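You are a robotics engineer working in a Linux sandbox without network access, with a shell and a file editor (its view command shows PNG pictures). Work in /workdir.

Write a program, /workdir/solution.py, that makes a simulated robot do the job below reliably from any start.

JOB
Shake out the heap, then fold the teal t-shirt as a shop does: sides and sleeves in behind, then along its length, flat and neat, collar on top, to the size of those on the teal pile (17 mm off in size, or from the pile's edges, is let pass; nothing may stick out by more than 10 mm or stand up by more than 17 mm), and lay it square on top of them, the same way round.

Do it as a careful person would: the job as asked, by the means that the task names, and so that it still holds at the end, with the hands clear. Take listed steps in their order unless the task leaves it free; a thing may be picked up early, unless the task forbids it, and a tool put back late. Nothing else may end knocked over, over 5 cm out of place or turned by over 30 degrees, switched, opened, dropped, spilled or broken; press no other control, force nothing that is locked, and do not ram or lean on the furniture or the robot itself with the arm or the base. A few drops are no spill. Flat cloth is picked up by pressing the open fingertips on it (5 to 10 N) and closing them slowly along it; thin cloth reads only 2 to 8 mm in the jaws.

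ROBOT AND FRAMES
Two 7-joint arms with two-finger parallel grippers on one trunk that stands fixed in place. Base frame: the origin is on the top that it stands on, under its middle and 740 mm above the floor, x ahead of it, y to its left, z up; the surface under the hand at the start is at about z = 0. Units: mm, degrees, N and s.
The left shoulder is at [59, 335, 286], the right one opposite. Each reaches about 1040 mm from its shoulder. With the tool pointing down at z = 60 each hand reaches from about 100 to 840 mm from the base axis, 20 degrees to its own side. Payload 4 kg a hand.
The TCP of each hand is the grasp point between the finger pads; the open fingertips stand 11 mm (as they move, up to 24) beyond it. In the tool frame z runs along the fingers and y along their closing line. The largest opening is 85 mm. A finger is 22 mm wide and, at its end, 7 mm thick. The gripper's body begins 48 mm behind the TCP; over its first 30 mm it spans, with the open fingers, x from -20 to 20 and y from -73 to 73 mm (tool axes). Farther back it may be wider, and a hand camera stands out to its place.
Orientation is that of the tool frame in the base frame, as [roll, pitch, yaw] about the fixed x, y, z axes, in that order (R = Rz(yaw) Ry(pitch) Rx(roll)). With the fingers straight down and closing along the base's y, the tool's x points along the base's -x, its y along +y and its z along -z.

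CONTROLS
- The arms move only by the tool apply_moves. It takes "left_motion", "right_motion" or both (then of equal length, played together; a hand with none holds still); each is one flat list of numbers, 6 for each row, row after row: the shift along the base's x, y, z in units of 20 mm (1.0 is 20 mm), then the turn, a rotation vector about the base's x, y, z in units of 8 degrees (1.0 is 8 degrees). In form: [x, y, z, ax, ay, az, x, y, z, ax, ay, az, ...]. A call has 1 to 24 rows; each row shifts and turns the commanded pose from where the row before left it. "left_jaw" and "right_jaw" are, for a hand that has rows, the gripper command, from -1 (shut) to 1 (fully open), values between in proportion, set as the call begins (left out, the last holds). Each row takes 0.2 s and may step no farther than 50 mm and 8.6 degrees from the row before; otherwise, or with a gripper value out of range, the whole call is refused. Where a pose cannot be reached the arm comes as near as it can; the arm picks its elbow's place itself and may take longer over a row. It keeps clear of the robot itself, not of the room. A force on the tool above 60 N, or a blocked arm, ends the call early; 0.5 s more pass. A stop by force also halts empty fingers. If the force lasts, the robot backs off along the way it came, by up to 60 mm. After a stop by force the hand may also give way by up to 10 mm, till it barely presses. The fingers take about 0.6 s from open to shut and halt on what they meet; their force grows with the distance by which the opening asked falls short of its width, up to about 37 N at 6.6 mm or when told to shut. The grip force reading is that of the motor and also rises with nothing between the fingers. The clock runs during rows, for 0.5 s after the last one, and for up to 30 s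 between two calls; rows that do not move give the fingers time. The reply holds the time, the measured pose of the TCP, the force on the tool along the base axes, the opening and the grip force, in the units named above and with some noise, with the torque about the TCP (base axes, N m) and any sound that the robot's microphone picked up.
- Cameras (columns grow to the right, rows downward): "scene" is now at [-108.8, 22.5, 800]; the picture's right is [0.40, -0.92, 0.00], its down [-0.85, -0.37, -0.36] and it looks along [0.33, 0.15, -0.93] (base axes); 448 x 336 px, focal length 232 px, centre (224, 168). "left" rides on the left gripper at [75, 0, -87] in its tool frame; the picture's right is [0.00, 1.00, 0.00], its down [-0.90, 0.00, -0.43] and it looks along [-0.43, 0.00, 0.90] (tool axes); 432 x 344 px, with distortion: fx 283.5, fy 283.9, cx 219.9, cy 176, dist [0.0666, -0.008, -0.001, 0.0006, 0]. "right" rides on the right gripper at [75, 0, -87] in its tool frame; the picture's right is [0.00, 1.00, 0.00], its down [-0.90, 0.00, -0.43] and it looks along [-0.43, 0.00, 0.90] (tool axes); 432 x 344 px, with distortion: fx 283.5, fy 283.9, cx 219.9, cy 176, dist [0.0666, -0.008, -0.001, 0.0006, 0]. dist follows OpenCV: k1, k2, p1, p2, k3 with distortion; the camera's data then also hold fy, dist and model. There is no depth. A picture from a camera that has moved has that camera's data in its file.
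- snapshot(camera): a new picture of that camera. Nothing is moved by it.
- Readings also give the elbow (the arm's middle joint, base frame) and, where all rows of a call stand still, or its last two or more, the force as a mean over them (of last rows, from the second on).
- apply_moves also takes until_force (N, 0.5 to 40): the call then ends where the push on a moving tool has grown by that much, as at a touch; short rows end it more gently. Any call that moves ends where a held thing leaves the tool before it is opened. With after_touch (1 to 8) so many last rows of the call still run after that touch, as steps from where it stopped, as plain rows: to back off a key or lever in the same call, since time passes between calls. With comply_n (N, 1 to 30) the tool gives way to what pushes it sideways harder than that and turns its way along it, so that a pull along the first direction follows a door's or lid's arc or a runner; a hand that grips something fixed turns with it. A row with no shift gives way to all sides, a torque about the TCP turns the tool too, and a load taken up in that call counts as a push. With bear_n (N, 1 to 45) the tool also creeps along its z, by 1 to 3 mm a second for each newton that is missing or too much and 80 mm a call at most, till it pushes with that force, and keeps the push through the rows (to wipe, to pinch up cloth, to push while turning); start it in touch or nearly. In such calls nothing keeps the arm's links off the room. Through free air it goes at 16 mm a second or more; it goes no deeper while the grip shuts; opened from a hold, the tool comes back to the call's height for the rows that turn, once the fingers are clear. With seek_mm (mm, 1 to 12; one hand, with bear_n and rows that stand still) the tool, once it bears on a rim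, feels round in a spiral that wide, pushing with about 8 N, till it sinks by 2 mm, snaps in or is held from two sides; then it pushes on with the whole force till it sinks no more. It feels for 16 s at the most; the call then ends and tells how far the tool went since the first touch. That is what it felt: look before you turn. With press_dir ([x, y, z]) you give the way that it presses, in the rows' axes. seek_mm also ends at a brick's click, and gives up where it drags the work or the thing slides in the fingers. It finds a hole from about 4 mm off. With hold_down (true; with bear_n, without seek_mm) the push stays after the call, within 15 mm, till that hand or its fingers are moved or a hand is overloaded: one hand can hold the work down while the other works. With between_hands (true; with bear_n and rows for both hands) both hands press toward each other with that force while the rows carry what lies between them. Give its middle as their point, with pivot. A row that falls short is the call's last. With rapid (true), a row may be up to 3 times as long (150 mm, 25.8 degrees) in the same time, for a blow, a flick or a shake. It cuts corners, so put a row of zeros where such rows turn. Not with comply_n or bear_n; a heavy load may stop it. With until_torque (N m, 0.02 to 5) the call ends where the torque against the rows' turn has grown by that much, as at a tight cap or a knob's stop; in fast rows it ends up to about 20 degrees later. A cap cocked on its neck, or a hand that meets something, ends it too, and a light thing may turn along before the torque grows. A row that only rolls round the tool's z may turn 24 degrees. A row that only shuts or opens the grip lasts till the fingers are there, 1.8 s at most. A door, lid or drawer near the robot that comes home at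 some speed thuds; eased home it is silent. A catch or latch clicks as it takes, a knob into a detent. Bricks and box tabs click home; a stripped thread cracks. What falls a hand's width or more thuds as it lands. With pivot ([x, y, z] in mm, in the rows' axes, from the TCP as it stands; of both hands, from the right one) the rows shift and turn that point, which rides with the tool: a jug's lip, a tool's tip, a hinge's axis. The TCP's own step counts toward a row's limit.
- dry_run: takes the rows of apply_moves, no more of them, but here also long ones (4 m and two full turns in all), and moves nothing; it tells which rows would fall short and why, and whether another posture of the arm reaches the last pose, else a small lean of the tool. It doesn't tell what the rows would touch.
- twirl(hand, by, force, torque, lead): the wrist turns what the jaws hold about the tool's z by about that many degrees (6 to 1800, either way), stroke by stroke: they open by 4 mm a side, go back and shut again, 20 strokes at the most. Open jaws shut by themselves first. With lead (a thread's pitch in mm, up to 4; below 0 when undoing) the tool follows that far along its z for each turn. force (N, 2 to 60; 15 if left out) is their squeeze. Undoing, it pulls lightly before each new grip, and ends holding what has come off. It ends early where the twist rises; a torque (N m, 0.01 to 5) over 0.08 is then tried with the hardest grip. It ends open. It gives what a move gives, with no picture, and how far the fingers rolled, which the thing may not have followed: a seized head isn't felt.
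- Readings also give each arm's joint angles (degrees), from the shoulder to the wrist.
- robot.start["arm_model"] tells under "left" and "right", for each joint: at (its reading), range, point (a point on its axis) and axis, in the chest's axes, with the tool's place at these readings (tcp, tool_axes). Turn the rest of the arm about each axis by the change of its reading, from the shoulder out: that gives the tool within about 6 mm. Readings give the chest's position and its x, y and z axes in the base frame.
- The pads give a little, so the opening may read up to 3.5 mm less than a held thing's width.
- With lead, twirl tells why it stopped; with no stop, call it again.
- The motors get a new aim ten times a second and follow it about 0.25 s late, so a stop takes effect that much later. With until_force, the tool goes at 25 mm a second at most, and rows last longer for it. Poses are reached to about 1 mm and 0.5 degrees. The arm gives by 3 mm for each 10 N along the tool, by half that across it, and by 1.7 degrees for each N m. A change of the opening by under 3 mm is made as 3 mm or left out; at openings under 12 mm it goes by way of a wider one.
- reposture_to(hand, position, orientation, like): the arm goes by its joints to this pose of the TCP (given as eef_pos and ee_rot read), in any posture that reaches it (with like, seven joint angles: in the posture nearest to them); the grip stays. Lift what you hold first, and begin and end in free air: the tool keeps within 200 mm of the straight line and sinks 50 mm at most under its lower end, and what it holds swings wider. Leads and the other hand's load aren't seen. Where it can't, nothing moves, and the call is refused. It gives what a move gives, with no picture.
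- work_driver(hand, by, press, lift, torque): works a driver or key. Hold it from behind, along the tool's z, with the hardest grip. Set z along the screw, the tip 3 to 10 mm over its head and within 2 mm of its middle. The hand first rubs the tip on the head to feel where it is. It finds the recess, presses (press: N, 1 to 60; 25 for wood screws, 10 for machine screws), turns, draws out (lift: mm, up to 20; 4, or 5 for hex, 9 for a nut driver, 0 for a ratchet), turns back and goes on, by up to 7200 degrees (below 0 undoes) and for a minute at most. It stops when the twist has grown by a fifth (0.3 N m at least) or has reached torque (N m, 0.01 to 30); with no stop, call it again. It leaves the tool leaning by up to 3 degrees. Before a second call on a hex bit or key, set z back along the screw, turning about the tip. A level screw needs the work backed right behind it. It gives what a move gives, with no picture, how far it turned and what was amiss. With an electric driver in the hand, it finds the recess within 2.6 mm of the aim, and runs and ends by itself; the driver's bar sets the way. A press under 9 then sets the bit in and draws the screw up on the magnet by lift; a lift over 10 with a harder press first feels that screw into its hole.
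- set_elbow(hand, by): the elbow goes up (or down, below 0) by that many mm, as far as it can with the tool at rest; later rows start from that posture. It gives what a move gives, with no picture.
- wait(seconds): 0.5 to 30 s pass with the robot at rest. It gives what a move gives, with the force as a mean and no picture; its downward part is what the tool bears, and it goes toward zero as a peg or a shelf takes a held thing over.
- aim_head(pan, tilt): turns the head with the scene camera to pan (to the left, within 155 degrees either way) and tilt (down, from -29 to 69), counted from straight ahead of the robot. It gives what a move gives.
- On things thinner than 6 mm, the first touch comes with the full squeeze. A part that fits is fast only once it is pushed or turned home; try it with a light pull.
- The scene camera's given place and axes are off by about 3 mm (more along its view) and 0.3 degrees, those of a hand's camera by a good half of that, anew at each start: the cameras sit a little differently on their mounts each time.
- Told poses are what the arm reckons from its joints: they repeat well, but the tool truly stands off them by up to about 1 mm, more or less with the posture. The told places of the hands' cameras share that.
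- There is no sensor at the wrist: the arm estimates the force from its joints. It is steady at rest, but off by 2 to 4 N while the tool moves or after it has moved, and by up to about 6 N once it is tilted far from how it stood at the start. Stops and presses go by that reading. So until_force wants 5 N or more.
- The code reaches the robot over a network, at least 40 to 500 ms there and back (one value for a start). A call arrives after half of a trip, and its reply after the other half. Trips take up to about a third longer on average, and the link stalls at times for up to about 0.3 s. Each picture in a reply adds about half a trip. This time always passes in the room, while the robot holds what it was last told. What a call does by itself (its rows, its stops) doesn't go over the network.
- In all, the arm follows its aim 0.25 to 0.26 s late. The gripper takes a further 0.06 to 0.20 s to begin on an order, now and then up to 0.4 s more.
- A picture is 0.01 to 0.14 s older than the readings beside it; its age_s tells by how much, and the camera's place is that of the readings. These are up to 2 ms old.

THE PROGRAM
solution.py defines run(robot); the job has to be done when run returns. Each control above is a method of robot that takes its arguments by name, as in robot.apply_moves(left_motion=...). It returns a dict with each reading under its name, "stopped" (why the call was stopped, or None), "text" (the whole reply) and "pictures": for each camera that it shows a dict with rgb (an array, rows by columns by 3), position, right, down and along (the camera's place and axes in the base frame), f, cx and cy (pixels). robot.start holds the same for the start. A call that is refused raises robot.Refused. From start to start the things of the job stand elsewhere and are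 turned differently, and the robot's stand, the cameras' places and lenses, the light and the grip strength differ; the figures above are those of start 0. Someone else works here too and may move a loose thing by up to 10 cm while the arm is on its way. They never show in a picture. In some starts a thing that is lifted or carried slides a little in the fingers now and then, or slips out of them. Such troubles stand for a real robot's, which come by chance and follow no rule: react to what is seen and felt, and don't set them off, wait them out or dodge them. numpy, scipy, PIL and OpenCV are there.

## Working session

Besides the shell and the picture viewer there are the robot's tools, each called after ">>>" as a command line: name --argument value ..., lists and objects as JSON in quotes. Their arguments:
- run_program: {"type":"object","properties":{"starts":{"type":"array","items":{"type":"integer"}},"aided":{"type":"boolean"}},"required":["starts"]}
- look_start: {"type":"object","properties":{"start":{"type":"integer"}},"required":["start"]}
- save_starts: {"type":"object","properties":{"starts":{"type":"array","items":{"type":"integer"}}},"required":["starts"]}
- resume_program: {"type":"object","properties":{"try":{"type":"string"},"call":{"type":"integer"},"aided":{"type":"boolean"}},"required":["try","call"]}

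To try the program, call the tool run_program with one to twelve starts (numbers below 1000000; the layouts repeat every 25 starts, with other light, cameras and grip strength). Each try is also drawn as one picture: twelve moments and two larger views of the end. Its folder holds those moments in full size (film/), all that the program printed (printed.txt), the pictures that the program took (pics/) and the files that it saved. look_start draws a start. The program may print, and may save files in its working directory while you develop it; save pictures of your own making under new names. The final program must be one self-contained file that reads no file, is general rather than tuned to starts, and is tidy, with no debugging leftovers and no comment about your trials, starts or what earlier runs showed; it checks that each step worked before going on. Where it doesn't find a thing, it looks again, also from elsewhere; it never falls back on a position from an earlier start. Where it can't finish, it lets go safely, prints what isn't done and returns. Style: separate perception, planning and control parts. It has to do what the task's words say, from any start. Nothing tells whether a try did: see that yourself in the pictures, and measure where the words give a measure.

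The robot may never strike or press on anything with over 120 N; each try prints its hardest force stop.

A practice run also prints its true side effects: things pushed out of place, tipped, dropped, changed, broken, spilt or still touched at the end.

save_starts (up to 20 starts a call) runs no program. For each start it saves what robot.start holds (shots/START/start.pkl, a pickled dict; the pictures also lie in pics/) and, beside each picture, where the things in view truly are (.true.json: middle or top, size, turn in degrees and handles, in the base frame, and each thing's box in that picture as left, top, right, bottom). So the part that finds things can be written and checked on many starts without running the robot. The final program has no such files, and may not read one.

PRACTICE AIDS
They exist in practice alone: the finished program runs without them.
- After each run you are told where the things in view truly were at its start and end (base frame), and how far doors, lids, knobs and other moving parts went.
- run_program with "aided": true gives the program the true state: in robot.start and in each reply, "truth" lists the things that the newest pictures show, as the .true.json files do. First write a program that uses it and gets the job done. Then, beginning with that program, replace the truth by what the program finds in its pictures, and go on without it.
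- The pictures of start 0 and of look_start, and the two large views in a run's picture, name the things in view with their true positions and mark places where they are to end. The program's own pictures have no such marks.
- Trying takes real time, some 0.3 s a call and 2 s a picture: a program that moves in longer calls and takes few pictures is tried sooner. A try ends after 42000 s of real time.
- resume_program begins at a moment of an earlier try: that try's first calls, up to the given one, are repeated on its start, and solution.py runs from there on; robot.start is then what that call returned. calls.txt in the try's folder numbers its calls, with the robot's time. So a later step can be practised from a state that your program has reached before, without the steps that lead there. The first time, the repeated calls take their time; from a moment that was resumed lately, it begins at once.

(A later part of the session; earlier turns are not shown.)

```bash
cd /workdir; cat dev/src/c_plan.py dev/src/d_control.py
```

```text
# --------------------------------------------------------------------------
# Planning
# --------------------------------------------------------------------------

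UPPER_ARM, FOREARM = 420.8, 314.4
LEANS = np.array([v for v in itertools.product(np.arange(-48.0, 49.0, 3.0), repeat=2) if np.hypot(*v) <= 48])
POSTS = [(np.zeros(2), 66.0), (SHOULDER["left"][:2], 48.0), (SHOULDER["right"][:2], 48.0)]
BALL_RADII = np.array([11, 11, 20, 20, 30, 46, 48, 50, 54, 58, 54, 54, 58, 62, 60, 60], float)
HAND_BALLS = 10


def azimuth(hand, xy):
    way = np.asarray(xy)[..., :2] - SHOULDER[hand][:2]
    return np.degrees(np.arctan2(way[..., 1], way[..., 0]))


def in_roll_range(hand, xy, yaw):
    """The same yaw, counted so that it lies within the range of the wrist's roll."""
    out = azimuth(hand, xy)
    return out + SIDE[hand] * ((SIDE[hand] * (yaw - out)) % 360.0)


def roll_room(hand, poses):
    """How far the yaw is from the ends of the wrist's roll."""
    return 180.0 - abs(SIDE[hand] * (poses[..., 3] - azimuth(hand, wrist_of(poses))) - 180.0)


def elbow_for(hand, wrist):
    """The elbow's highest place."""
    span = wrist - SHOULDER[hand]
    far = np.linalg.norm(span, axis=-1, keepdims=True)
    out = span / far
    along = (UPPER_ARM ** 2 - FOREARM ** 2 + far ** 2) / (2 * far)
    up = ([0.0, 0.0, 1.0] - out * out[..., 2:]) / np.sqrt(np.maximum(1 - out[..., 2:] ** 2, 1e-6))
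    return SHOULDER[hand] + along * out + np.sqrt(np.maximum(UPPER_ARM ** 2 - along ** 2, 100.0)) * up


def upright_joints(hand, p):
    """The joint angles for a pose, with the elbow at its highest."""
    mirror = np.diag([1.0, SIDE[hand], 1.0])
    wrist = wrist_of(p)
    elbow = elbow_for(hand, wrist)
    turn = SIDE[hand] * azimuth(hand, wrist)
    out = np.r_[heading(azimuth(hand, wrist)), 0.0]
    upper, fore = [np.degrees(np.arctan2(link @ out, link[2])) for link in (elbow - SHOULDER[hand], wrist - elbow)]
    forearm = Rotation.from_euler("ZY", [turn, fore], degrees=True)
    twist, bend, roll = (forearm.inv() * Rotation.from_matrix(mirror @ rotation_of(p).as_matrix() @ mirror)).as_euler("ZYZ", degrees=True)
    return np.array([-turn, upper, 0.0, fore - upper, twist, bend, wrap(roll + 180.0)])


def balls_of(hand, poses, opening):
    """The middles of the balls that stand for hand and arm in each of the poses."""
    tip, knuckle = opening / 2.0, opening / 2.0 + 22.0
    on_tool = np.array([[0, tip, 12], [0, -tip, 12], [0, knuckle, -45], [0, -knuckle, -45], [78, 0, -98],
                        [0, 0, -100], [0, 0, -150], [0, 0, -200], [0, 0, -255], [0, 0, -WRIST_TO_TCP]])
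    on_hand = poses[:, None, :3] + np.einsum("nij,kj->nki", rotation_of(poses).as_matrix(), on_tool)
    wrist = on_hand[:, -1]
    elbow = elbow_for(hand, wrist)
    on_arm = [wrist + share * (elbow - wrist) for share in (0.25, 0.5, 0.75, 1.0)]
    on_arm += [elbow + share * (SHOULDER[hand] - elbow) for share in (0.25, 0.5)]
    return np.concatenate([on_hand, np.stack(on_arm, axis=1)], axis=1)


def strain(hand, poses, balls, room):
    """For each pose: by how much it is out of easy reach, or too near the wall, the posts or the pile."""
    wrist, elbow = balls[:, HAND_BALLS - 1], balls[:, HAND_BALLS + 3]
    span = wrist - SHOULDER[hand]
    far = np.linalg.norm(span, axis=1)
    bend = np.degrees(np.arccos(np.clip(((wrist - elbow) * (poses[:, :3] - wrist)).sum(axis=1) / FOREARM / WRIST_TO_TCP, -1, 1)))
    faults = [266.0 - far, far - 714.0, bend - 108.0, 150.0 - np.hypot(span[:, 0], span[:, 1]), -60.0 - span[:, 0],
              16.0 - roll_room(hand, poses)]
    centres, radii = balls[:, :HAND_BALLS], BALL_RADII[:HAND_BALLS]
    gaps = [np.linalg.norm(centres[..., :2] - middle, axis=-1) - radius for middle, radius in POSTS]
    if room:
        pile = room.pile
        local = abs((centres[..., :2] - pile.middle) @ np.c_[pile.up, left_of(pile.up)])
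        beyond = np.dstack([local - [pile.length / 2 + 8, pile.width / 2 + 10], centres[..., 2] - pile.top + 12])
        gaps += [room.wall - 6.0 - centres[..., 0], np.linalg.norm(np.maximum(beyond, 0.0), axis=-1)]
    faults.append(3.0 - np.min(np.array(gaps) - radii, axis=(0, 2)))
    return np.maximum(faults, 0.0).sum(axis=0)


def choose(choices, opening, room):
    """Takes for each hand, out of (poses, costs), the cheapest that fit together; also gives their strain."""
    ranked = {}
    for hand, (poses, costs) in choices.items():
        balls = balls_of(hand, poses, opening)
        strains = strain(hand, poses, balls, room)
        order = np.argsort(costs + 100.0 * strains)[:240]
        ranked[hand] = (poses[order], costs[order], strains[order], balls[order].astype(np.float32))
    if len(ranked) == 1:
        return {hand: poses[0] for hand, (poses, *_) in ranked.items()}, ranked[hand][2][0]
    left, right = ranked["left"], ranked["right"]
    best = (np.inf, 0, 0, 0.0)
    for i, balls in enumerate(left[3]):
        if left[1][i] + 100.0 * left[2][i] + right[1].min() >= best[0]:
            break
        apart = np.linalg.norm(balls[:, None] - right[3][:, None], axis=-1) - BALL_RADII[:, None] - BALL_RADII
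        strains = left[2][i] + right[2] + np.maximum(22.0 - apart.min(axis=(1, 2)), 0.0)
        costs = left[1][i] + right[1] + 100.0 * strains
        best = min(best, (costs.min(), i, int(costs.argmin()), strains[costs.argmin()]))
    return {"left": left[0][best[1]], "right": right[0][best[2]]}, best[3]


def reaching(wanted, room, opening=0.0):
    """The poses at the wanted places, with as little change of lean and yaw as the arms need."""
    choices = {}
    for hand, p in wanted.items():
        poses = np.tile(p, (len(LEANS) + 1, 1))
        poses[1:, 4:] = LEANS
        out = azimuth(hand, wrist_of(poses))
        poses[:, 3] = out + SIDE[hand] * np.clip(SIDE[hand] * (p[3] - out), 24.0, 336.0)
        change = np.linalg.norm(poses[:, 4:] - p[4:], axis=1)
        choices[hand] = (poses, change + 0.02 * change ** 2 + 0.5 * abs(poses[:, 3] - p[3]))
    return choose(choices, opening, room)[0]


def ways_through(wanted, room, opening=0.0):
    """`reaching` for every step of the wanted ways."""
    steps = [reaching(dict(zip(wanted, poses)), room, opening) for poses in zip(*wanted.values())]
    return {hand: [step[hand] for step in steps] for hand in wanted}


def camera_poses(places, height, room, towards=None, yaws=None):
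    """Poses with each hand's camera over its place and what it looks towards clear of the fingers."""
    choices = {}
    for hand, xy in places.items():
        aside = np.zeros(2) if towards is None else np.degrees(np.arctan(np.subtract(towards, xy) / height))
        wanted = yaws[hand] if yaws else azimuth(hand, xy) + 180.0
        turns = np.arange(-180.0, 180.0, 10.0)
        poses = np.array([pose(xy, height, in_roll_range(hand, xy, wanted + turn),
                               heading(wanted + turn) * (CLEAR_VIEW - CAMERA_TILT) + aside) for turn in turns])
        poses[:, :3] -= rotation_of(poses).apply(CAMERA_ON_TOOL)
        choices[hand] = (poses, abs(turns) + 3.0 * np.maximum(50.0 - roll_room(hand, poses), 0.0))
    return reaching(choose(choices, WIDE_OPEN, room)[0], room, WIDE_OPEN)


def rest_pose(hand):
    return pose((340.0, SIDE[hand] * 520.0), 380.0, SIDE[hand] * 200.0)


@dataclass
class Pinch:
    """Where to pinch, along which line to close, and how much that line matters."""
    xy: np.ndarray
    closing: np.ndarray
    weight: float = 1.0
    z: float = 0.0
    yaw: float = None


def pinch_poses(pinches, opening, room):
    """The poses in which the open fingertips just touch down for these pinches, and their strain."""
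    choices = {}
    for hand, pinch in pinches.items():
        turn, tilt = [grid.ravel() for grid in np.meshgrid(np.arange(0.0, 360.0, 10.0), np.arange(-36.0, 37.0, 3.0))]
        yaw = in_roll_range(hand, pinch.xy, turn + bearing(pinch.closing) + 90.0)
        ahead, tip, angle = heading(yaw).T, tip_length(opening), np.radians(tilt)
        back = tip * np.sin(angle) - 11.0 * np.cos(angle) * np.tanh(tilt / 10.0)
        poses = np.c_[pinch.xy - back[:, None] * ahead, pinch.z + tip * np.cos(angle) + 11.0 * abs(np.sin(angle)),
                      yaw, tilt[:, None] * ahead]
        costs = abs(tilt) + 0.02 * tilt ** 2 + pinch.weight * abs(wrap(2 * turn)) / 2
        costs += 0.5 * np.maximum(45.0 - roll_room(hand, poses), 0.0)
        costs += 0.02 * abs(yaw - SIDE[hand] * 180.0) if pinch.yaw is None else 0.3 * abs(yaw - pinch.yaw)
        choices[hand] = (poses, costs)
    return choose(choices, opening, room)


def work_line(room):
    """The y along which the shirt can be spread, hem to the wall, clear of everything else."""
    taken = MAP_XY[room.clutter | room.pile.mask(10.0)]
    taken = taken[(taken[:, 0] > 90) & (taken[:, 0] < room.wall - 50)]
    half = np.where(taken[:, 0] < 320, 225.0, 180.0)
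    lines = np.arange(-240.0, 241.0, 5.0)
    overlap = np.array([np.max(half - abs(taken[:, 1] - y)) for y in lines])
    return float(lines[np.argmin(3.0 * np.maximum(overlap, 0.0) + abs(lines))])


def farthest_grips(shirt, room):
    """Two pinches just inside the outline that lie as far apart as the hands can have them."""
    inner = outline_of(largest_part(grown(shirt, -16)))[::3]
    middle = inner.mean(axis=0)
    free = (np.linalg.norm(inner, axis=1) > 108) & ~room.pile.mask(32.0)[cells(inner)]
    fit = {hand: free & (np.linalg.norm(inner - SHOULDER[hand][:2], axis=1) > 122) for hand in HANDS}
    apart = inner[:, None] - inner[None]
    score = np.linalg.norm(apart, axis=-1)
    score *= np.outer(fit["left"], fit["right"]) * (apart[..., 1] > 0.2 * score)
    while score.max() > 90:
        chosen = dict(zip(HANDS, np.unravel_index(np.argmax(score), score.shape)))
        pinches = {hand: Pinch(inner[i], inner[i] - middle, 0.15) for hand, i in chosen.items()}
        poses, strained = pinch_poses(pinches, PINCH_OPENING, room)
        if strained < 1.0:
            return poses
        near = {hand: np.linalg.norm(inner - inner[i], axis=1) < (10.0 if hand == "left" else 30.0) for hand, i in chosen.items()}
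        score *= ~np.outer(near["left"], near["right"])
    raise Setback("there is no place where both hands can take the shirt")


def far_corners(shirt):
    """The outline's far left and far right corners."""
    outline = outline_of(shirt)
    return {hand: outline[np.argmax(outline @ [1.0, 0.6 * SIDE[hand]])] for hand in HANDS}


def arch(start, end, height, lean, steps=6):
    """The wanted way that turns a flap over: from the pose `start` to the place `end`."""
    way = []
    for angle in np.linspace(0.0, np.pi, steps + 1)[1:]:
        share = (1 - np.cos(angle)) / 2
        place = start[:3] + share * (end - start[:3]) + [0.0, 0.0, height * np.sin(angle)]
        way.append(pose(place, place[2], start[3], (1 - share) * start[4:] + share * np.asarray(lean)))
    return way


# --------------------------------------------------------------------------
# Control
# --------------------------------------------------------------------------

class Arms:
    """Moves the hands through poses and keeps track of what was commanded."""

    def __init__(self, robot):
        self.robot = robot
        self.state = robot.start
        self.aim = {}
        self.jaws = {}
        for hand in HANDS:
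            self.adopt_measured(hand)

    def position(self, hand):
        return np.array(self.state[hand + "_eef_pos"], float)

    def force(self, hand):
        return np.array(self.state[hand + "_force"], float)

    def width(self, hand):
        return float(self.state[hand + "_grip_width"])

    def adopt_measured(self, hand):
        turn = Rotation.from_euler("xyz", self.state[hand + "_ee_rot"], degrees=True)
        fingers = turn.apply([0.0, 0.0, 1.0])
        lean = unit(fingers[:2]) * np.degrees(np.arccos(np.clip(-fingers[2], -1, 1)))
        yaw = (leaning(lean).inv() * turn * FINGERS_DOWN.inv()).as_rotvec(degrees=True)[2]
        place = self.position(hand)
        roll = self.state[hand + "_joint angles"][6]
        near = azimuth(hand, place) + SIDE[hand] * (180.0 - roll)
        self.aim[hand] = pose(place, place[2], near + wrap(yaw - near), lean)

    def call(self, control, **arguments):
        reply = getattr(self.robot, control)(**arguments)
        if "left_eef_pos" in reply:
            self.state = reply
        return reply

    def sample(self, ways, step, turn):
        """Cuts the ways of both hands into rows that are played together."""
        ways = {hand: np.vstack([self.aim[hand], way]) for hand, way in ways.items()}
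        counts = 1
        for way in ways.values():
            d = np.diff(way, axis=0)
            need = np.maximum(np.linalg.norm(d[:, :3], axis=1) / step,
                              (np.abs(d[:, 3]) + np.hypot(d[:, 4], d[:, 5])) / turn)
            counts = np.maximum(counts, np.ceil(need - 1e-6).astype(int))
        return {hand: [way[0]] + [a + (b - a) * (i + 1) / n
                                  for a, b, n in zip(way, way[1:], counts) for i in range(n)]
                for hand, way in ways.items()}

    @staticmethod
    def rows(poses):
        flat = []
        for a, b in zip(poses, poses[1:]):
            turn = (rotation_of(b) * rotation_of(a).inv()).as_rotvec(degrees=True)
            flat += [float(v) for v in np.r_[(b - a)[:3] / 20.0, turn / 8.0]]
        return flat

    def can(self, ways):
        """Whether the arms reach every pose of these ways."""
        samples = self.sample(ways, 400.0, 100.0)
        try:
            reply = self.call("dry_run", **{h + "_motion": self.rows(p[:25]) for h, p in samples.items()})
        except self.robot.Refused:
            return False
        return "short" not in reply["text"]

    def move(self, ways, step=45.0, rapid=False, jaws=None, **options):
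        """Plays the ways; returns None, or why they were not completed."""
        if rapid:
            options["rapid"] = True
        samples = self.sample(ways, step, 24.0 if rapid else 8.0)
        for hand, opening in (jaws or {}).items():
            options[hand + "_jaw"] = float(np.clip(2.0 * opening / WIDE_OPEN - 1.0, -1, 1))
            self.jaws[hand] = opening
        count = len(next(iter(samples.values()))) - 1
        for first in range(0, count, 24):
            part = {hand: poses[first:first + 25] for hand, poses in samples.items()}
            reply = self.call("apply_moves", **{h + "_motion": self.rows(p) for h, p in part.items()}, **options)
            self.aim.update({hand: poses[-1].copy() for hand, poses in part.items()})
            trouble = reply["stopped"] or ("out of reach" if "out of reach" in reply["text"] else None)
            if trouble or "bear_n" in options:
                for hand in ways:
                    self.adopt_measured(hand)
            if trouble:
                return trouble
        return None

    def go(self, ways, **options):
        """Like move, for ways that have to be completed."""
        trouble = self.move(ways, **options)
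        if trouble:
            raise Setback(trouble)

    def straighten(self, hand):
        """Brings the elbow back to its highest place if it has wandered; for free air only."""
        p = self.aim[hand]
        joints = upright_joints(hand, p)
        if abs(joints - self.state[hand + "_joint angles"])[:3].max() > 14.0:
            try:
                self.call("reposture_to", hand=hand, position=p[:3].tolist(), like=joints.tolist(),
                          orientation=rotation_of(p).as_euler("xyz", degrees=True).tolist())
            except self.robot.Refused:
                return
            self.adopt_measured(hand)

    def travel(self, poses, opening=None):
        """Takes empty hands through free air; if they are held up, by way of their resting places."""
        jaws = None if opening is None else {hand: opening for hand in poses}
        if self.move(poses, step=110.0, rapid=True, jaws=jaws):
            for hand in HANDS:
                self.rest(hand)
            for hand, p in poses.items():
                self.move({hand: shifted(p, z=max(250.0 - p[2], 0.0))}, step=110.0, rapid=True)
                self.straighten(hand)
                self.go({hand: p})

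    def rest(self, hand):
        here = self.aim[hand]
        self.move({hand: [shifted(here, z=max(220.0 - here[2], 0.0)), rest_pose(hand)]}, step=110.0, rapid=True)
        self.straighten(hand)

    def set_jaws(self, hands, opening, rise=0.6, rows=4):
        self.go({hand: [shifted(self.aim[hand], z=rise * (i + 1) / rows) for i in range(rows)] for hand in hands},
                jaws={hand: opening for hand in hands})

    def view(self, camera):
        picture = self.call("snapshot", camera=camera)["pictures"][camera]
        return View(picture, camera, self.state)

    def look_from(self, poses):
        self.travel(poses, WIDE_OPEN)
        views = [self.view(hand) for hand in poses]
        for hand in poses:
            self.straighten(hand)
        return views

    def press(self, poses, force=9.0):
        """Lowers the fingertips on to the cloth till they push with about this force."""
        self.go({hand: [shifted(p, z=40.0), shifted(p, z=9.0)] for hand, p in poses.items()})
        for _ in range(3):
            ways = {}
            for hand, p in poses.items():
                felt, height = self.force(hand)[2], self.aim[hand][2] - p[2]
                step = -8.5 if felt < 4.0 and height > 5.0 else (felt - force) * 0.3
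                if abs(step) > 1.0 and height + step > -3.5:
                    ways[hand] = shifted(self.aim[hand], z=step)
            if not ways:
                break
            self.go(ways)
```

```bash
cd /workdir; cat dev/src/e_job.py dev/hook.py dev/e8.py; cat dev/tl.py dev/show.py
```

```text
class Job:
    def __init__(self, robot):
        self.arms = Arms(robot)
        self.room = None
        self.line = 0.0

    # Looking

    def look(self, places, height, **options):
        return self.arms.look_from(camera_poses(places, height, self.room, **options))

    def survey(self):
        views = []
        for hand in HANDS:
            self.arms.straighten(hand)
        for left, right in (((380, 250), (380, -280)), ((300, 560), (330, 20))):
            views += self.look({"left": left, "right": right}, 560)
        pile = self.find_pile(views)
        self.room = Room(wall_distance(views) or 640.0, clutter(views), pile)
        self.line = work_line(self.room)
        return views

    def find_pile(self, views):
        more = [(170, 640), (200, 150), (450, 650), (450, -200)]
        while True:
            prints = [(distance(view.place[:2], xy), xy) for view in views for drops in view.print_drops()
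                      for xy in view.at_height(drops[1:2], 50.0)]
            if prints:
                return self.measure_pile(min(prints, key=lambda found: found[0])[1])
            if not more:
                raise Setback("the pile is not to be seen")
            place = more.pop(0)
            hand = "left" if place[1] > 200 else "right"
            self.arms.rest(OTHER[hand])
            views = self.look({hand: place}, 520)

    def measure_pile(self, near, hand="left"):
        views = []
        self.arms.rest(OTHER[hand])
        for aside in ((0, 0), (130, 0), (60, 120), (60, -120)):
            views += self.look({hand: near + aside}, 440, towards=near)
            drops = raised_print(views)
            if drops is not None:
                return pile_in(views[0], drops)
        raise Setback("the pile cannot be measured")

    def find_heap(self, views):
        room = self.room
        teal, _ = teal_footprint([beside_pile(view, room.pile) for view in views])
        middle = MAP_XY[loose_teal(teal, room)].mean(axis=0)
        hand = "right" if middle[0] < 330 or middle[1] < 0 else "left"
        self.arms.rest(OTHER[hand])
        views = []
        for aside in ((100, -70), (110, 90), (-30, 80), (-30, -100)):
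            views += self.look({hand: middle + aside}, 440, towards=middle)
        teal, _ = teal_footprint([beside_pile(view, room.pile) for view in views])
        return loose_teal(teal, room)

    def look_at_work(self, x=360.0, z=4.0):
        views = self.look({hand: (x, self.line + SIDE[hand] * 110) for hand in HANDS}, 500,
                          yaws={hand: SIDE[hand] * 90.0 for hand in HANDS})
        teal, _ = teal_from_above([beside_pile(view, self.room.pile) for view in views], z)
        return loose_teal(teal, self.room), views

    # Taking and letting go

    def pinch(self, poses, opening=PINCH_OPENING, over=90.0):
        """Takes up cloth at these poses, in which the open fingertips would touch what it lies on."""
        arms = self.arms
        arms.travel(reaching({hand: shifted(p, z=over + 110.0) for hand, p in poses.items()}, self.room, opening), opening)
        for hand in poses:
            arms.straighten(hand)
        arms.travel(reaching({hand: shifted(p, z=over) for hand, p in poses.items()}, self.room, opening))
        arms.press(poses)
        arms.set_jaws(poses, 0.0)
        if min(arms.width(hand) for hand in poses) < 0.8:
            raise Setback("a pinch came up empty")

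    def carry(self, wanted, **options):
        self.arms.go(ways_through(wanted, self.room), **options)

    def release(self, hands, opening=36.0):
        self.arms.set_jaws(hands, opening, rows=2)
        self.arms.move(ways_through({hand: [shifted(self.arms.aim[hand], z=z) for z in (45.0, 150.0)] for hand in hands},
                                    self.room, opening), step=110.0, rapid=True)

    # Shaking out

    def level(self, points, half, yaws):
        """Wanted ways for both hands, either side of the work line, through these (x, z)."""
        return {hand: [pose((x, self.line + SIDE[hand] * half), z, yaws[hand]) for x, z in points] for hand in HANDS}

    def hang(self, x, z, widest):
        """Lifts what the hands hold and draws it taut between them."""
        arms = self.arms
        across = arms.aim["left"][:2] - arms.aim["right"][:2]
        yaws = {hand: arms.aim[hand][3] + wrap(90.0 - bearing(across)) for hand in HANDS}
        half = np.linalg.norm(across) / 2 - 3.0
        top = self.level([(x, z)], half, yaws)
        up = {hand: shifted(p, z=90.0) for hand, p in arms.aim.items()}
        self.carry({hand: [up[hand], (up[hand] + top[hand][0]) / 2] + top[hand] for hand in HANDS})
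        if widest > 2 * half + 12:
            trouble = arms.move(ways_through(self.level([(x, z)], widest / 2, yaws), self.room), step=20.0, until_force=6.0)
            if trouble and "left the tool" in trouble:
                raise Setback(trouble)
            half = distance(arms.position("left"), arms.position("right")) / 2 - 6.0
        return half, yaws

    def shake(self, x, z, half, yaws):
        top = ways_through(self.level([(x, z + 50.0)], half, yaws), self.room)
        self.arms.go({hand: [shifted(top[hand][0], z=dz) for dz in (0, -110, -110, 0, 0, -110, -110, -50)]
                      for hand in HANDS}, step=140.0, rapid=True)

    def open_heap(self, shirt):
        self.pinch(farthest_grips(shirt, self.room), over=140.0)
        half, yaws = self.hang(380, 440, 480)
        self.shake(380, 440, half, yaws)
        far = self.room.wall - 118.0
        self.carry(self.level([(far, 400), (far - 10, 330), (far - 140, 220), (far - 270, 100)], half - 15, yaws), step=40)
        self.release(HANDS)

    def spread_by_hem(self, corners):
        across = unit(corners["left"] - corners["right"])
        out = -left_of(across)
        pinches = {hand: Pinch(corners[hand] - 22 * out - 16 * SIDE[hand] * across, out, yaw=SIDE[hand] * TUNE.hem_yaw) for hand in HANDS}
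        self.pinch(pinch_poses(pinches, PINCH_OPENING, self.room)[0])
        half, yaws = self.hang(330, 530, 330)
        self.shake(330, 530, half, yaws)
        far = self.room.wall - 92.0
        self.carry(self.level([(200, 520), (135, 480), (140, 430), (250, 330), (400, 180), (far - 30, 50), (far, 29)], half, yaws), step=40)
        self.release(HANDS)

    # Folding

    def turn_over(self, pinches, ends, heights, lean, opening=PINCH_OPENING):
        poses, strained = pinch_poses(pinches, opening, self.room)
        log('turn', strained, *poses.values())
        self.pinch(poses, opening)
        self.carry({hand: arch(self.arms.aim[hand], ends[hand], heights[hand], lean) for hand in poses}, step=35)
        self.release(poses)

    def fold_side(self, flat, hand):
        side = int(np.sign(left_of(flat.up)[1])) * SIDE[hand]
        outward = side * left_of(flat.up)
        sleeve = flat.edge(side, flat.length - 150, flat.length - 50)
        widest = sleeve[side * sleeve[:, 1] > (side * sleeve[:, 1]).max() - 8].mean(axis=0)
        spots = {hand: widest - [0, side * 20], OTHER[hand]: np.array([35.0, side * (flat.half - 18)])}
        half = self.room.pile.width / 2 + 1
        ends = {h: np.r_[flat.point(s, side * (2 * half + TUNE.side_slack) - t), 36.0] for h, (s, t) in spots.items()}
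        self.turn_over({h: Pinch(flat.point(*spot), outward) for h, spot in spots.items()}, ends,
                       {h: 0.8 * (abs(t) - half) for h, (s, t) in spots.items()}, outward * TUNE.side_lean)

    def fold_length(self, flat):
        fold = flat.length - self.room.pile.length - 2
        first = flat.length - 52 if TUNE.collar_over else 22.0
        last = 2 * fold - first + (TUNE.length_slack if TUNE.collar_over else -TUNE.length_slack)
        spots = {hand: np.sign(left_of(flat.up)[1]) * SIDE[hand] * (flat.half - 26) for hand in HANDS}
        self.turn_over({hand: Pinch(flat.point(first, t), flat.up, yaw=SIDE[hand] * 270.0) for hand, t in spots.items()},
                       {hand: np.r_[flat.point(last, t), 44.0] for hand, t in spots.items()},
                       {hand: 0.8 * abs(first - fold) for hand in HANDS}, (0.0, 0.0), 36.0)

    def lay_on_pile(self, foot, up):
        """`foot` is the middle of the fold, and `up` points from there to the collar."""
        pile, arms = self.room.pile, self.arms
        inset, opening = TUNE.inset, TUNE.grip_opening
        flip = not TUNE.collar_over
        end = pile.point(-pile.length / 2 + inset + (TUNE.flip_shift if flip else 0.0), 0.0)
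        turn = wrap(bearing(pile.up) - bearing(-up if flip else up))
        plans = []
        for hand in HANDS:
            for yaw in (90.0, 270.0):
                poses, strained = pinch_poses({hand: Pinch(foot + inset * up, up, 3.0, yaw=SIDE[hand] * yaw)}, opening, self.room)
                wanted = pose(end, pile.top + 38.0, poses[hand][3] + turn)
                last = reaching({hand: wanted}, self.room, 40.0)[hand]
                plans.append((100 * strained + np.linalg.norm(last[4:]) + abs(last[3] - wanted[3]) * 2 + np.linalg.norm(poses[hand][4:])
                              - 0.02 * roll_room(hand, last), hand, poses[hand], wanted, last))
        cost, hand, grip, wanted, last = min(plans, key=lambda plan: plan[0])
        log('transfer', hand, cost, grip, last)
        arms.rest(OTHER[hand])
        self.pinch({hand: grip}, opening)
        hang = pile.length - inset
        here = arms.aim[hand]
        start = shifted(wanted, pile.up * (hang + 10.0), hang + 25.0)
        self.carry({hand: [shifted(here, 0.3 * hang * up, 0.6 * hang), shifted(here, 0.8 * hang * up, hang + 30.0),
                           shifted(here, 0.8 * hang * up, hang + 100.0), start]}, step=40)
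        DEV.tag = '_carry'; arms.view('scene')
        self.carry({hand: [shifted(wanted, pile.up * a * hang, b * hang) for a, b in ((1.0, 0.9), (0.75, 0.65), (0.4, 0.3), (0.1, 0.06), (0, 0))]}, step=25)
        self.release([hand], opening)


# ---- development hooks ----
import os, sys, time, pickle
def which(): return int(os.getcwd().split('start')[-1].split('_')[0])
class DEV: n=0; shots=0; truth=[]; tee=None; log=None; pile=None; tag=''
def log(*a):
    if DEV.log is None: DEV.log=open('log.txt','a',buffering=1)
    print(*[np.round(x,1).tolist() if isinstance(x,np.ndarray) else x for x in a],file=DEV.log)
_call=Arms.call
def _logged(s,name,**k):
    t=time.time(); rep=_call(s,name,**k); DEV.n+=1; L=s.state
    if rep.get('truth'):
        DEV.truth=rep['truth']
        for q in DEV.truth:
            if q['name']=='teal t-shirt': DEV.tee=q
    if name=='snapshot':
        cam=k['camera']
        pickle.dump({'pic':rep['pictures'][cam],'cam':cam,'truth':rep.get('truth'),'state':{a:v for a,v in L.items() if a not in('pictures','text')}},open(f'snap_{DEV.shots:03d}_{cam}{DEV.tag}.pkl','wb'))
        q=DEV.tee if rep.get('truth') else None
        log(f'   [{DEV.n}] snap{DEV.shots}',cam,DEV.tag,*([] if not q else [np.array(q['own_corners']+[q['neck']]).astype(int).tolist(),'top',q['top_z'],'open',q['lies_open']])); DEV.shots+=1
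    elif name=='dry_run':
        if 'short' in rep['text']: log(f'   [{DEV.n}] dry',rep['text'][:170])
    else:
        f=lambda h:f"{np.round(L[h+'_eef_pos']).astype(int).tolist()} F{np.round(L[h+'_force']).astype(int).tolist()} w{L[h+'_grip_width']} q{[int(L[h+'_joint angles'][i]) for i in (0,2,6)]}"
        extra=[l[:200] for l in rep.get('text','').split('\n') if not l.startswith(('time','left_','right_','chest','head','left joints','right joints','pictures'))]
        log(f"[{DEV.n}] t={L['time']:.1f} r={time.time()-t:.0f} L{f('left')} | R{f('right')}",*(['  !',extra] if extra else []))
    return rep
Arms.call=_logged
def truth_of(T,name): return [t for t in T if t['name']==name]
class TUNE:
    hem_yaw=270.; side_slack=8.; side_lean=0.; collar_over=False; length_slack=14.; inset=25.; grip_opening=40.; flip_shift=0.
def true_pile():
    T=[t for t in DEV.truth if t['name']=='folded teal t-shirt' and t['centre'][2]>45]
    return T[0] if T else None
import traceback
def run(robot):
    try: main(robot)
    except Exception: log(traceback.format_exc()); print('failed',traceback.format_exc()[-100:])
def main(robot):
    st=which(); k=[0,1,2,3,4,5,6,7,10,12,13,14].index(st)
    job=Job(robot); arms=job.arms
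    TUNE.collar_over=k%2==1; TUNE.side_lean=[0,30][(k//2)%2]
    TUNE.inset,TUNE.grip_opening=[(28,44),(18,60),(35,60)][k//4]
    log('tune',TUNE.collar_over,TUNE.side_lean,TUNE.inset,TUNE.grip_opening)
    arms.call('aim_head',pan=0,tilt=69)
    views=job.survey(); room=job.room; p=room.pile
    log('pile',p.middle,bearing(p.up),p.width,p.length,p.top,'wall',room.wall,'line',job.line)
    DEV.tag='_heap'
    job.open_heap(job.find_heap(views))
    DEV.tag='_lay1'
    shirt,views=job.look_at_work()
    c=far_corners(shirt); log('hem',c['left'],c['right'],distance(c['left'],c['right']))
    job.spread_by_hem(c)
    def look(tag,z):
        DEV.tag=tag; shirt,views=job.look_at_work(z=z); f=spread_in(shirt,(-1,0)); log('flat',f.hem,bearing(f.up),f.length,f.half); return f
    flat=look('_lay2',3)
    job.fold_side(flat,'left')
    DEV.tag='_side1'; job.look_at_work()
    job.fold_side(flat,'right')
    strip=look('_side2',8)
    job.fold_length(strip)
    DEV.tag='_fold'; shirt,views=job.look_at_work(z=12)
    up=-strip.up if TUNE.collar_over else strip.up
    o=fit_oblong(shirt,MAP_XY[shirt].mean(axis=0),up,20); log('folded',o.middle,bearing(o.up),o.width,o.length)
    job.lay_on_pile(o.point(-o.length/2,0),o.up)
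    DEV.tag='_end'; arms.rest('right')
    for aside in ((0,0),(170,-120)): job.look({'left':p.middle+aside},400,towards=p.middle)
    print('done')
import sys,glob,pickle,json,time
src=''.join(open(f).read() for f in sorted(glob.glob('/workdir/dev/src/*.py')))
exec(compile(src,'src','exec'))
from PIL import Image,ImageDraw
np.set_printoptions(precision=1,suppress=True,linewidth=160)
def load(run,sel=None):
    fs=sorted(glob.glob(f'/workdir/runs/{run}/snap_*.pkl'))
    if sel is not None: fs=[fs[i] for i in sel]
    out=[]
    for f in fs:
        D=pickle.load(open(f,'rb')); v=View(D['pic'],D.get('cam') or f.split('_')[-1][:-4],D['state']); v.truth=D['truth']; v.state=D['state']; v.name=f.split('/')[-1][5:-4]; out.append(v)
    return out
def sheet(ims,c,path='/tmp/m.png'):
    ims=[Image.fromarray(i) if isinstance(i,np.ndarray) else i for i in ims]
    w=max(i.width for i in ims); h=max(i.height for i in ims); c=min(c,len(ims))
    W=Image.new('RGB',(w*c,h*((len(ims)+c-1)//c)))
    for i,m in enumerate(ims): W.paste(m,(w*(i%c),h*(i//c)))
    W.save(path)
class Canvas:
    def __init__(s,views,c,hx,hy,mm=1.5,z=2,label=''):
        s.c=np.array(c[:2],float); s.h=np.array([hx,hy]); s.mm=mm
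        X,Y=np.meshgrid(np.arange(c[0]+hx,c[0]-hx,-mm),np.arange(c[1]+hy,c[1]-hy,-mm),indexing='ij')
        best=np.full(X.shape,np.inf); im=np.zeros(X.shape+(3,),np.float32)
        for v in views:
            px=v.project(np.dstack([X,Y,np.full(X.shape,z)])).astype(np.float32)
            seen=cv2.remap((~v.hidden).astype(np.float32),px,None,cv2.INTER_LINEAR)>.99
            off=np.hypot(X-v.place[0],Y-v.place[1])/(v.place[2]-z); b=seen&(off<best); best[b]=off[b]
            im[b]=cv2.remap(v.rgb.astype(np.float32),px,None,cv2.INTER_CUBIC)[b]
        s.im=np.clip(im*215,0,255).astype(np.uint8); cv2.putText(s.im,label,(3,12),0,.4,(255,0,0),1)
    def px(s,p): q=(s.c+s.h-np.asarray(p)[...,:2])/s.mm; return np.round(q[...,::-1]).astype(np.int32)
    def line(s,P,col=(255,0,0),closed=False): cv2.polylines(s.im,[s.px(np.array(P))],closed,col,1)
    def dot(s,p,col=(255,255,0),r=2): cv2.circle(s.im,tuple(int(v) for v in s.px(p)),r,col,-1)
    def box(s,o,col=(255,0,0)): s.line([o.point(a*o.length/2,b*o.width/2) for a,b in((1,1),(-1,1),(-1,-1),(1,-1))],col,True)
import sys,glob,pickle,numpy as np
from PIL import Image,ImageDraw
# usage: show.py scale cols dir:sel dir:sel ...
sc=float(sys.argv[1]); c=int(sys.argv[2]); ims=[]
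for a in sys.argv[3:]:
    d,_,sel=a.partition(':'); fs=sorted(glob.glob('/workdir/runs/'+d+'/snap_*.pkl'))
    if sel: fs=[fs[int(i)] for i in sel.split(',') if int(i)<len(fs)]
    for f in fs:
        a=pickle.load(open(f,'rb'))['pic']['rgb']; a=np.clip(a*(200/np.percentile(a,97)),0,255).astype(np.uint8)
        m=Image.fromarray(a); m=m.resize((int(m.width*sc),int(m.height*sc)),Image.LANCZOS)
        ImageDraw.Draw(m).text((4,4),d+' '+f.split('/')[-1][5:-4],fill=(255,0,0)); ims.append(m)
w,h=int(440*sc),int(344*sc); c=min(c,len(ims))
W=Image.new('RGB',(w*c,h*((len(ims)+c-1)//c)))
for i,m in enumerate(ims): W.paste(m,(w*(i%c),h*(i//c)))
W.save('/tmp/m.png')
```

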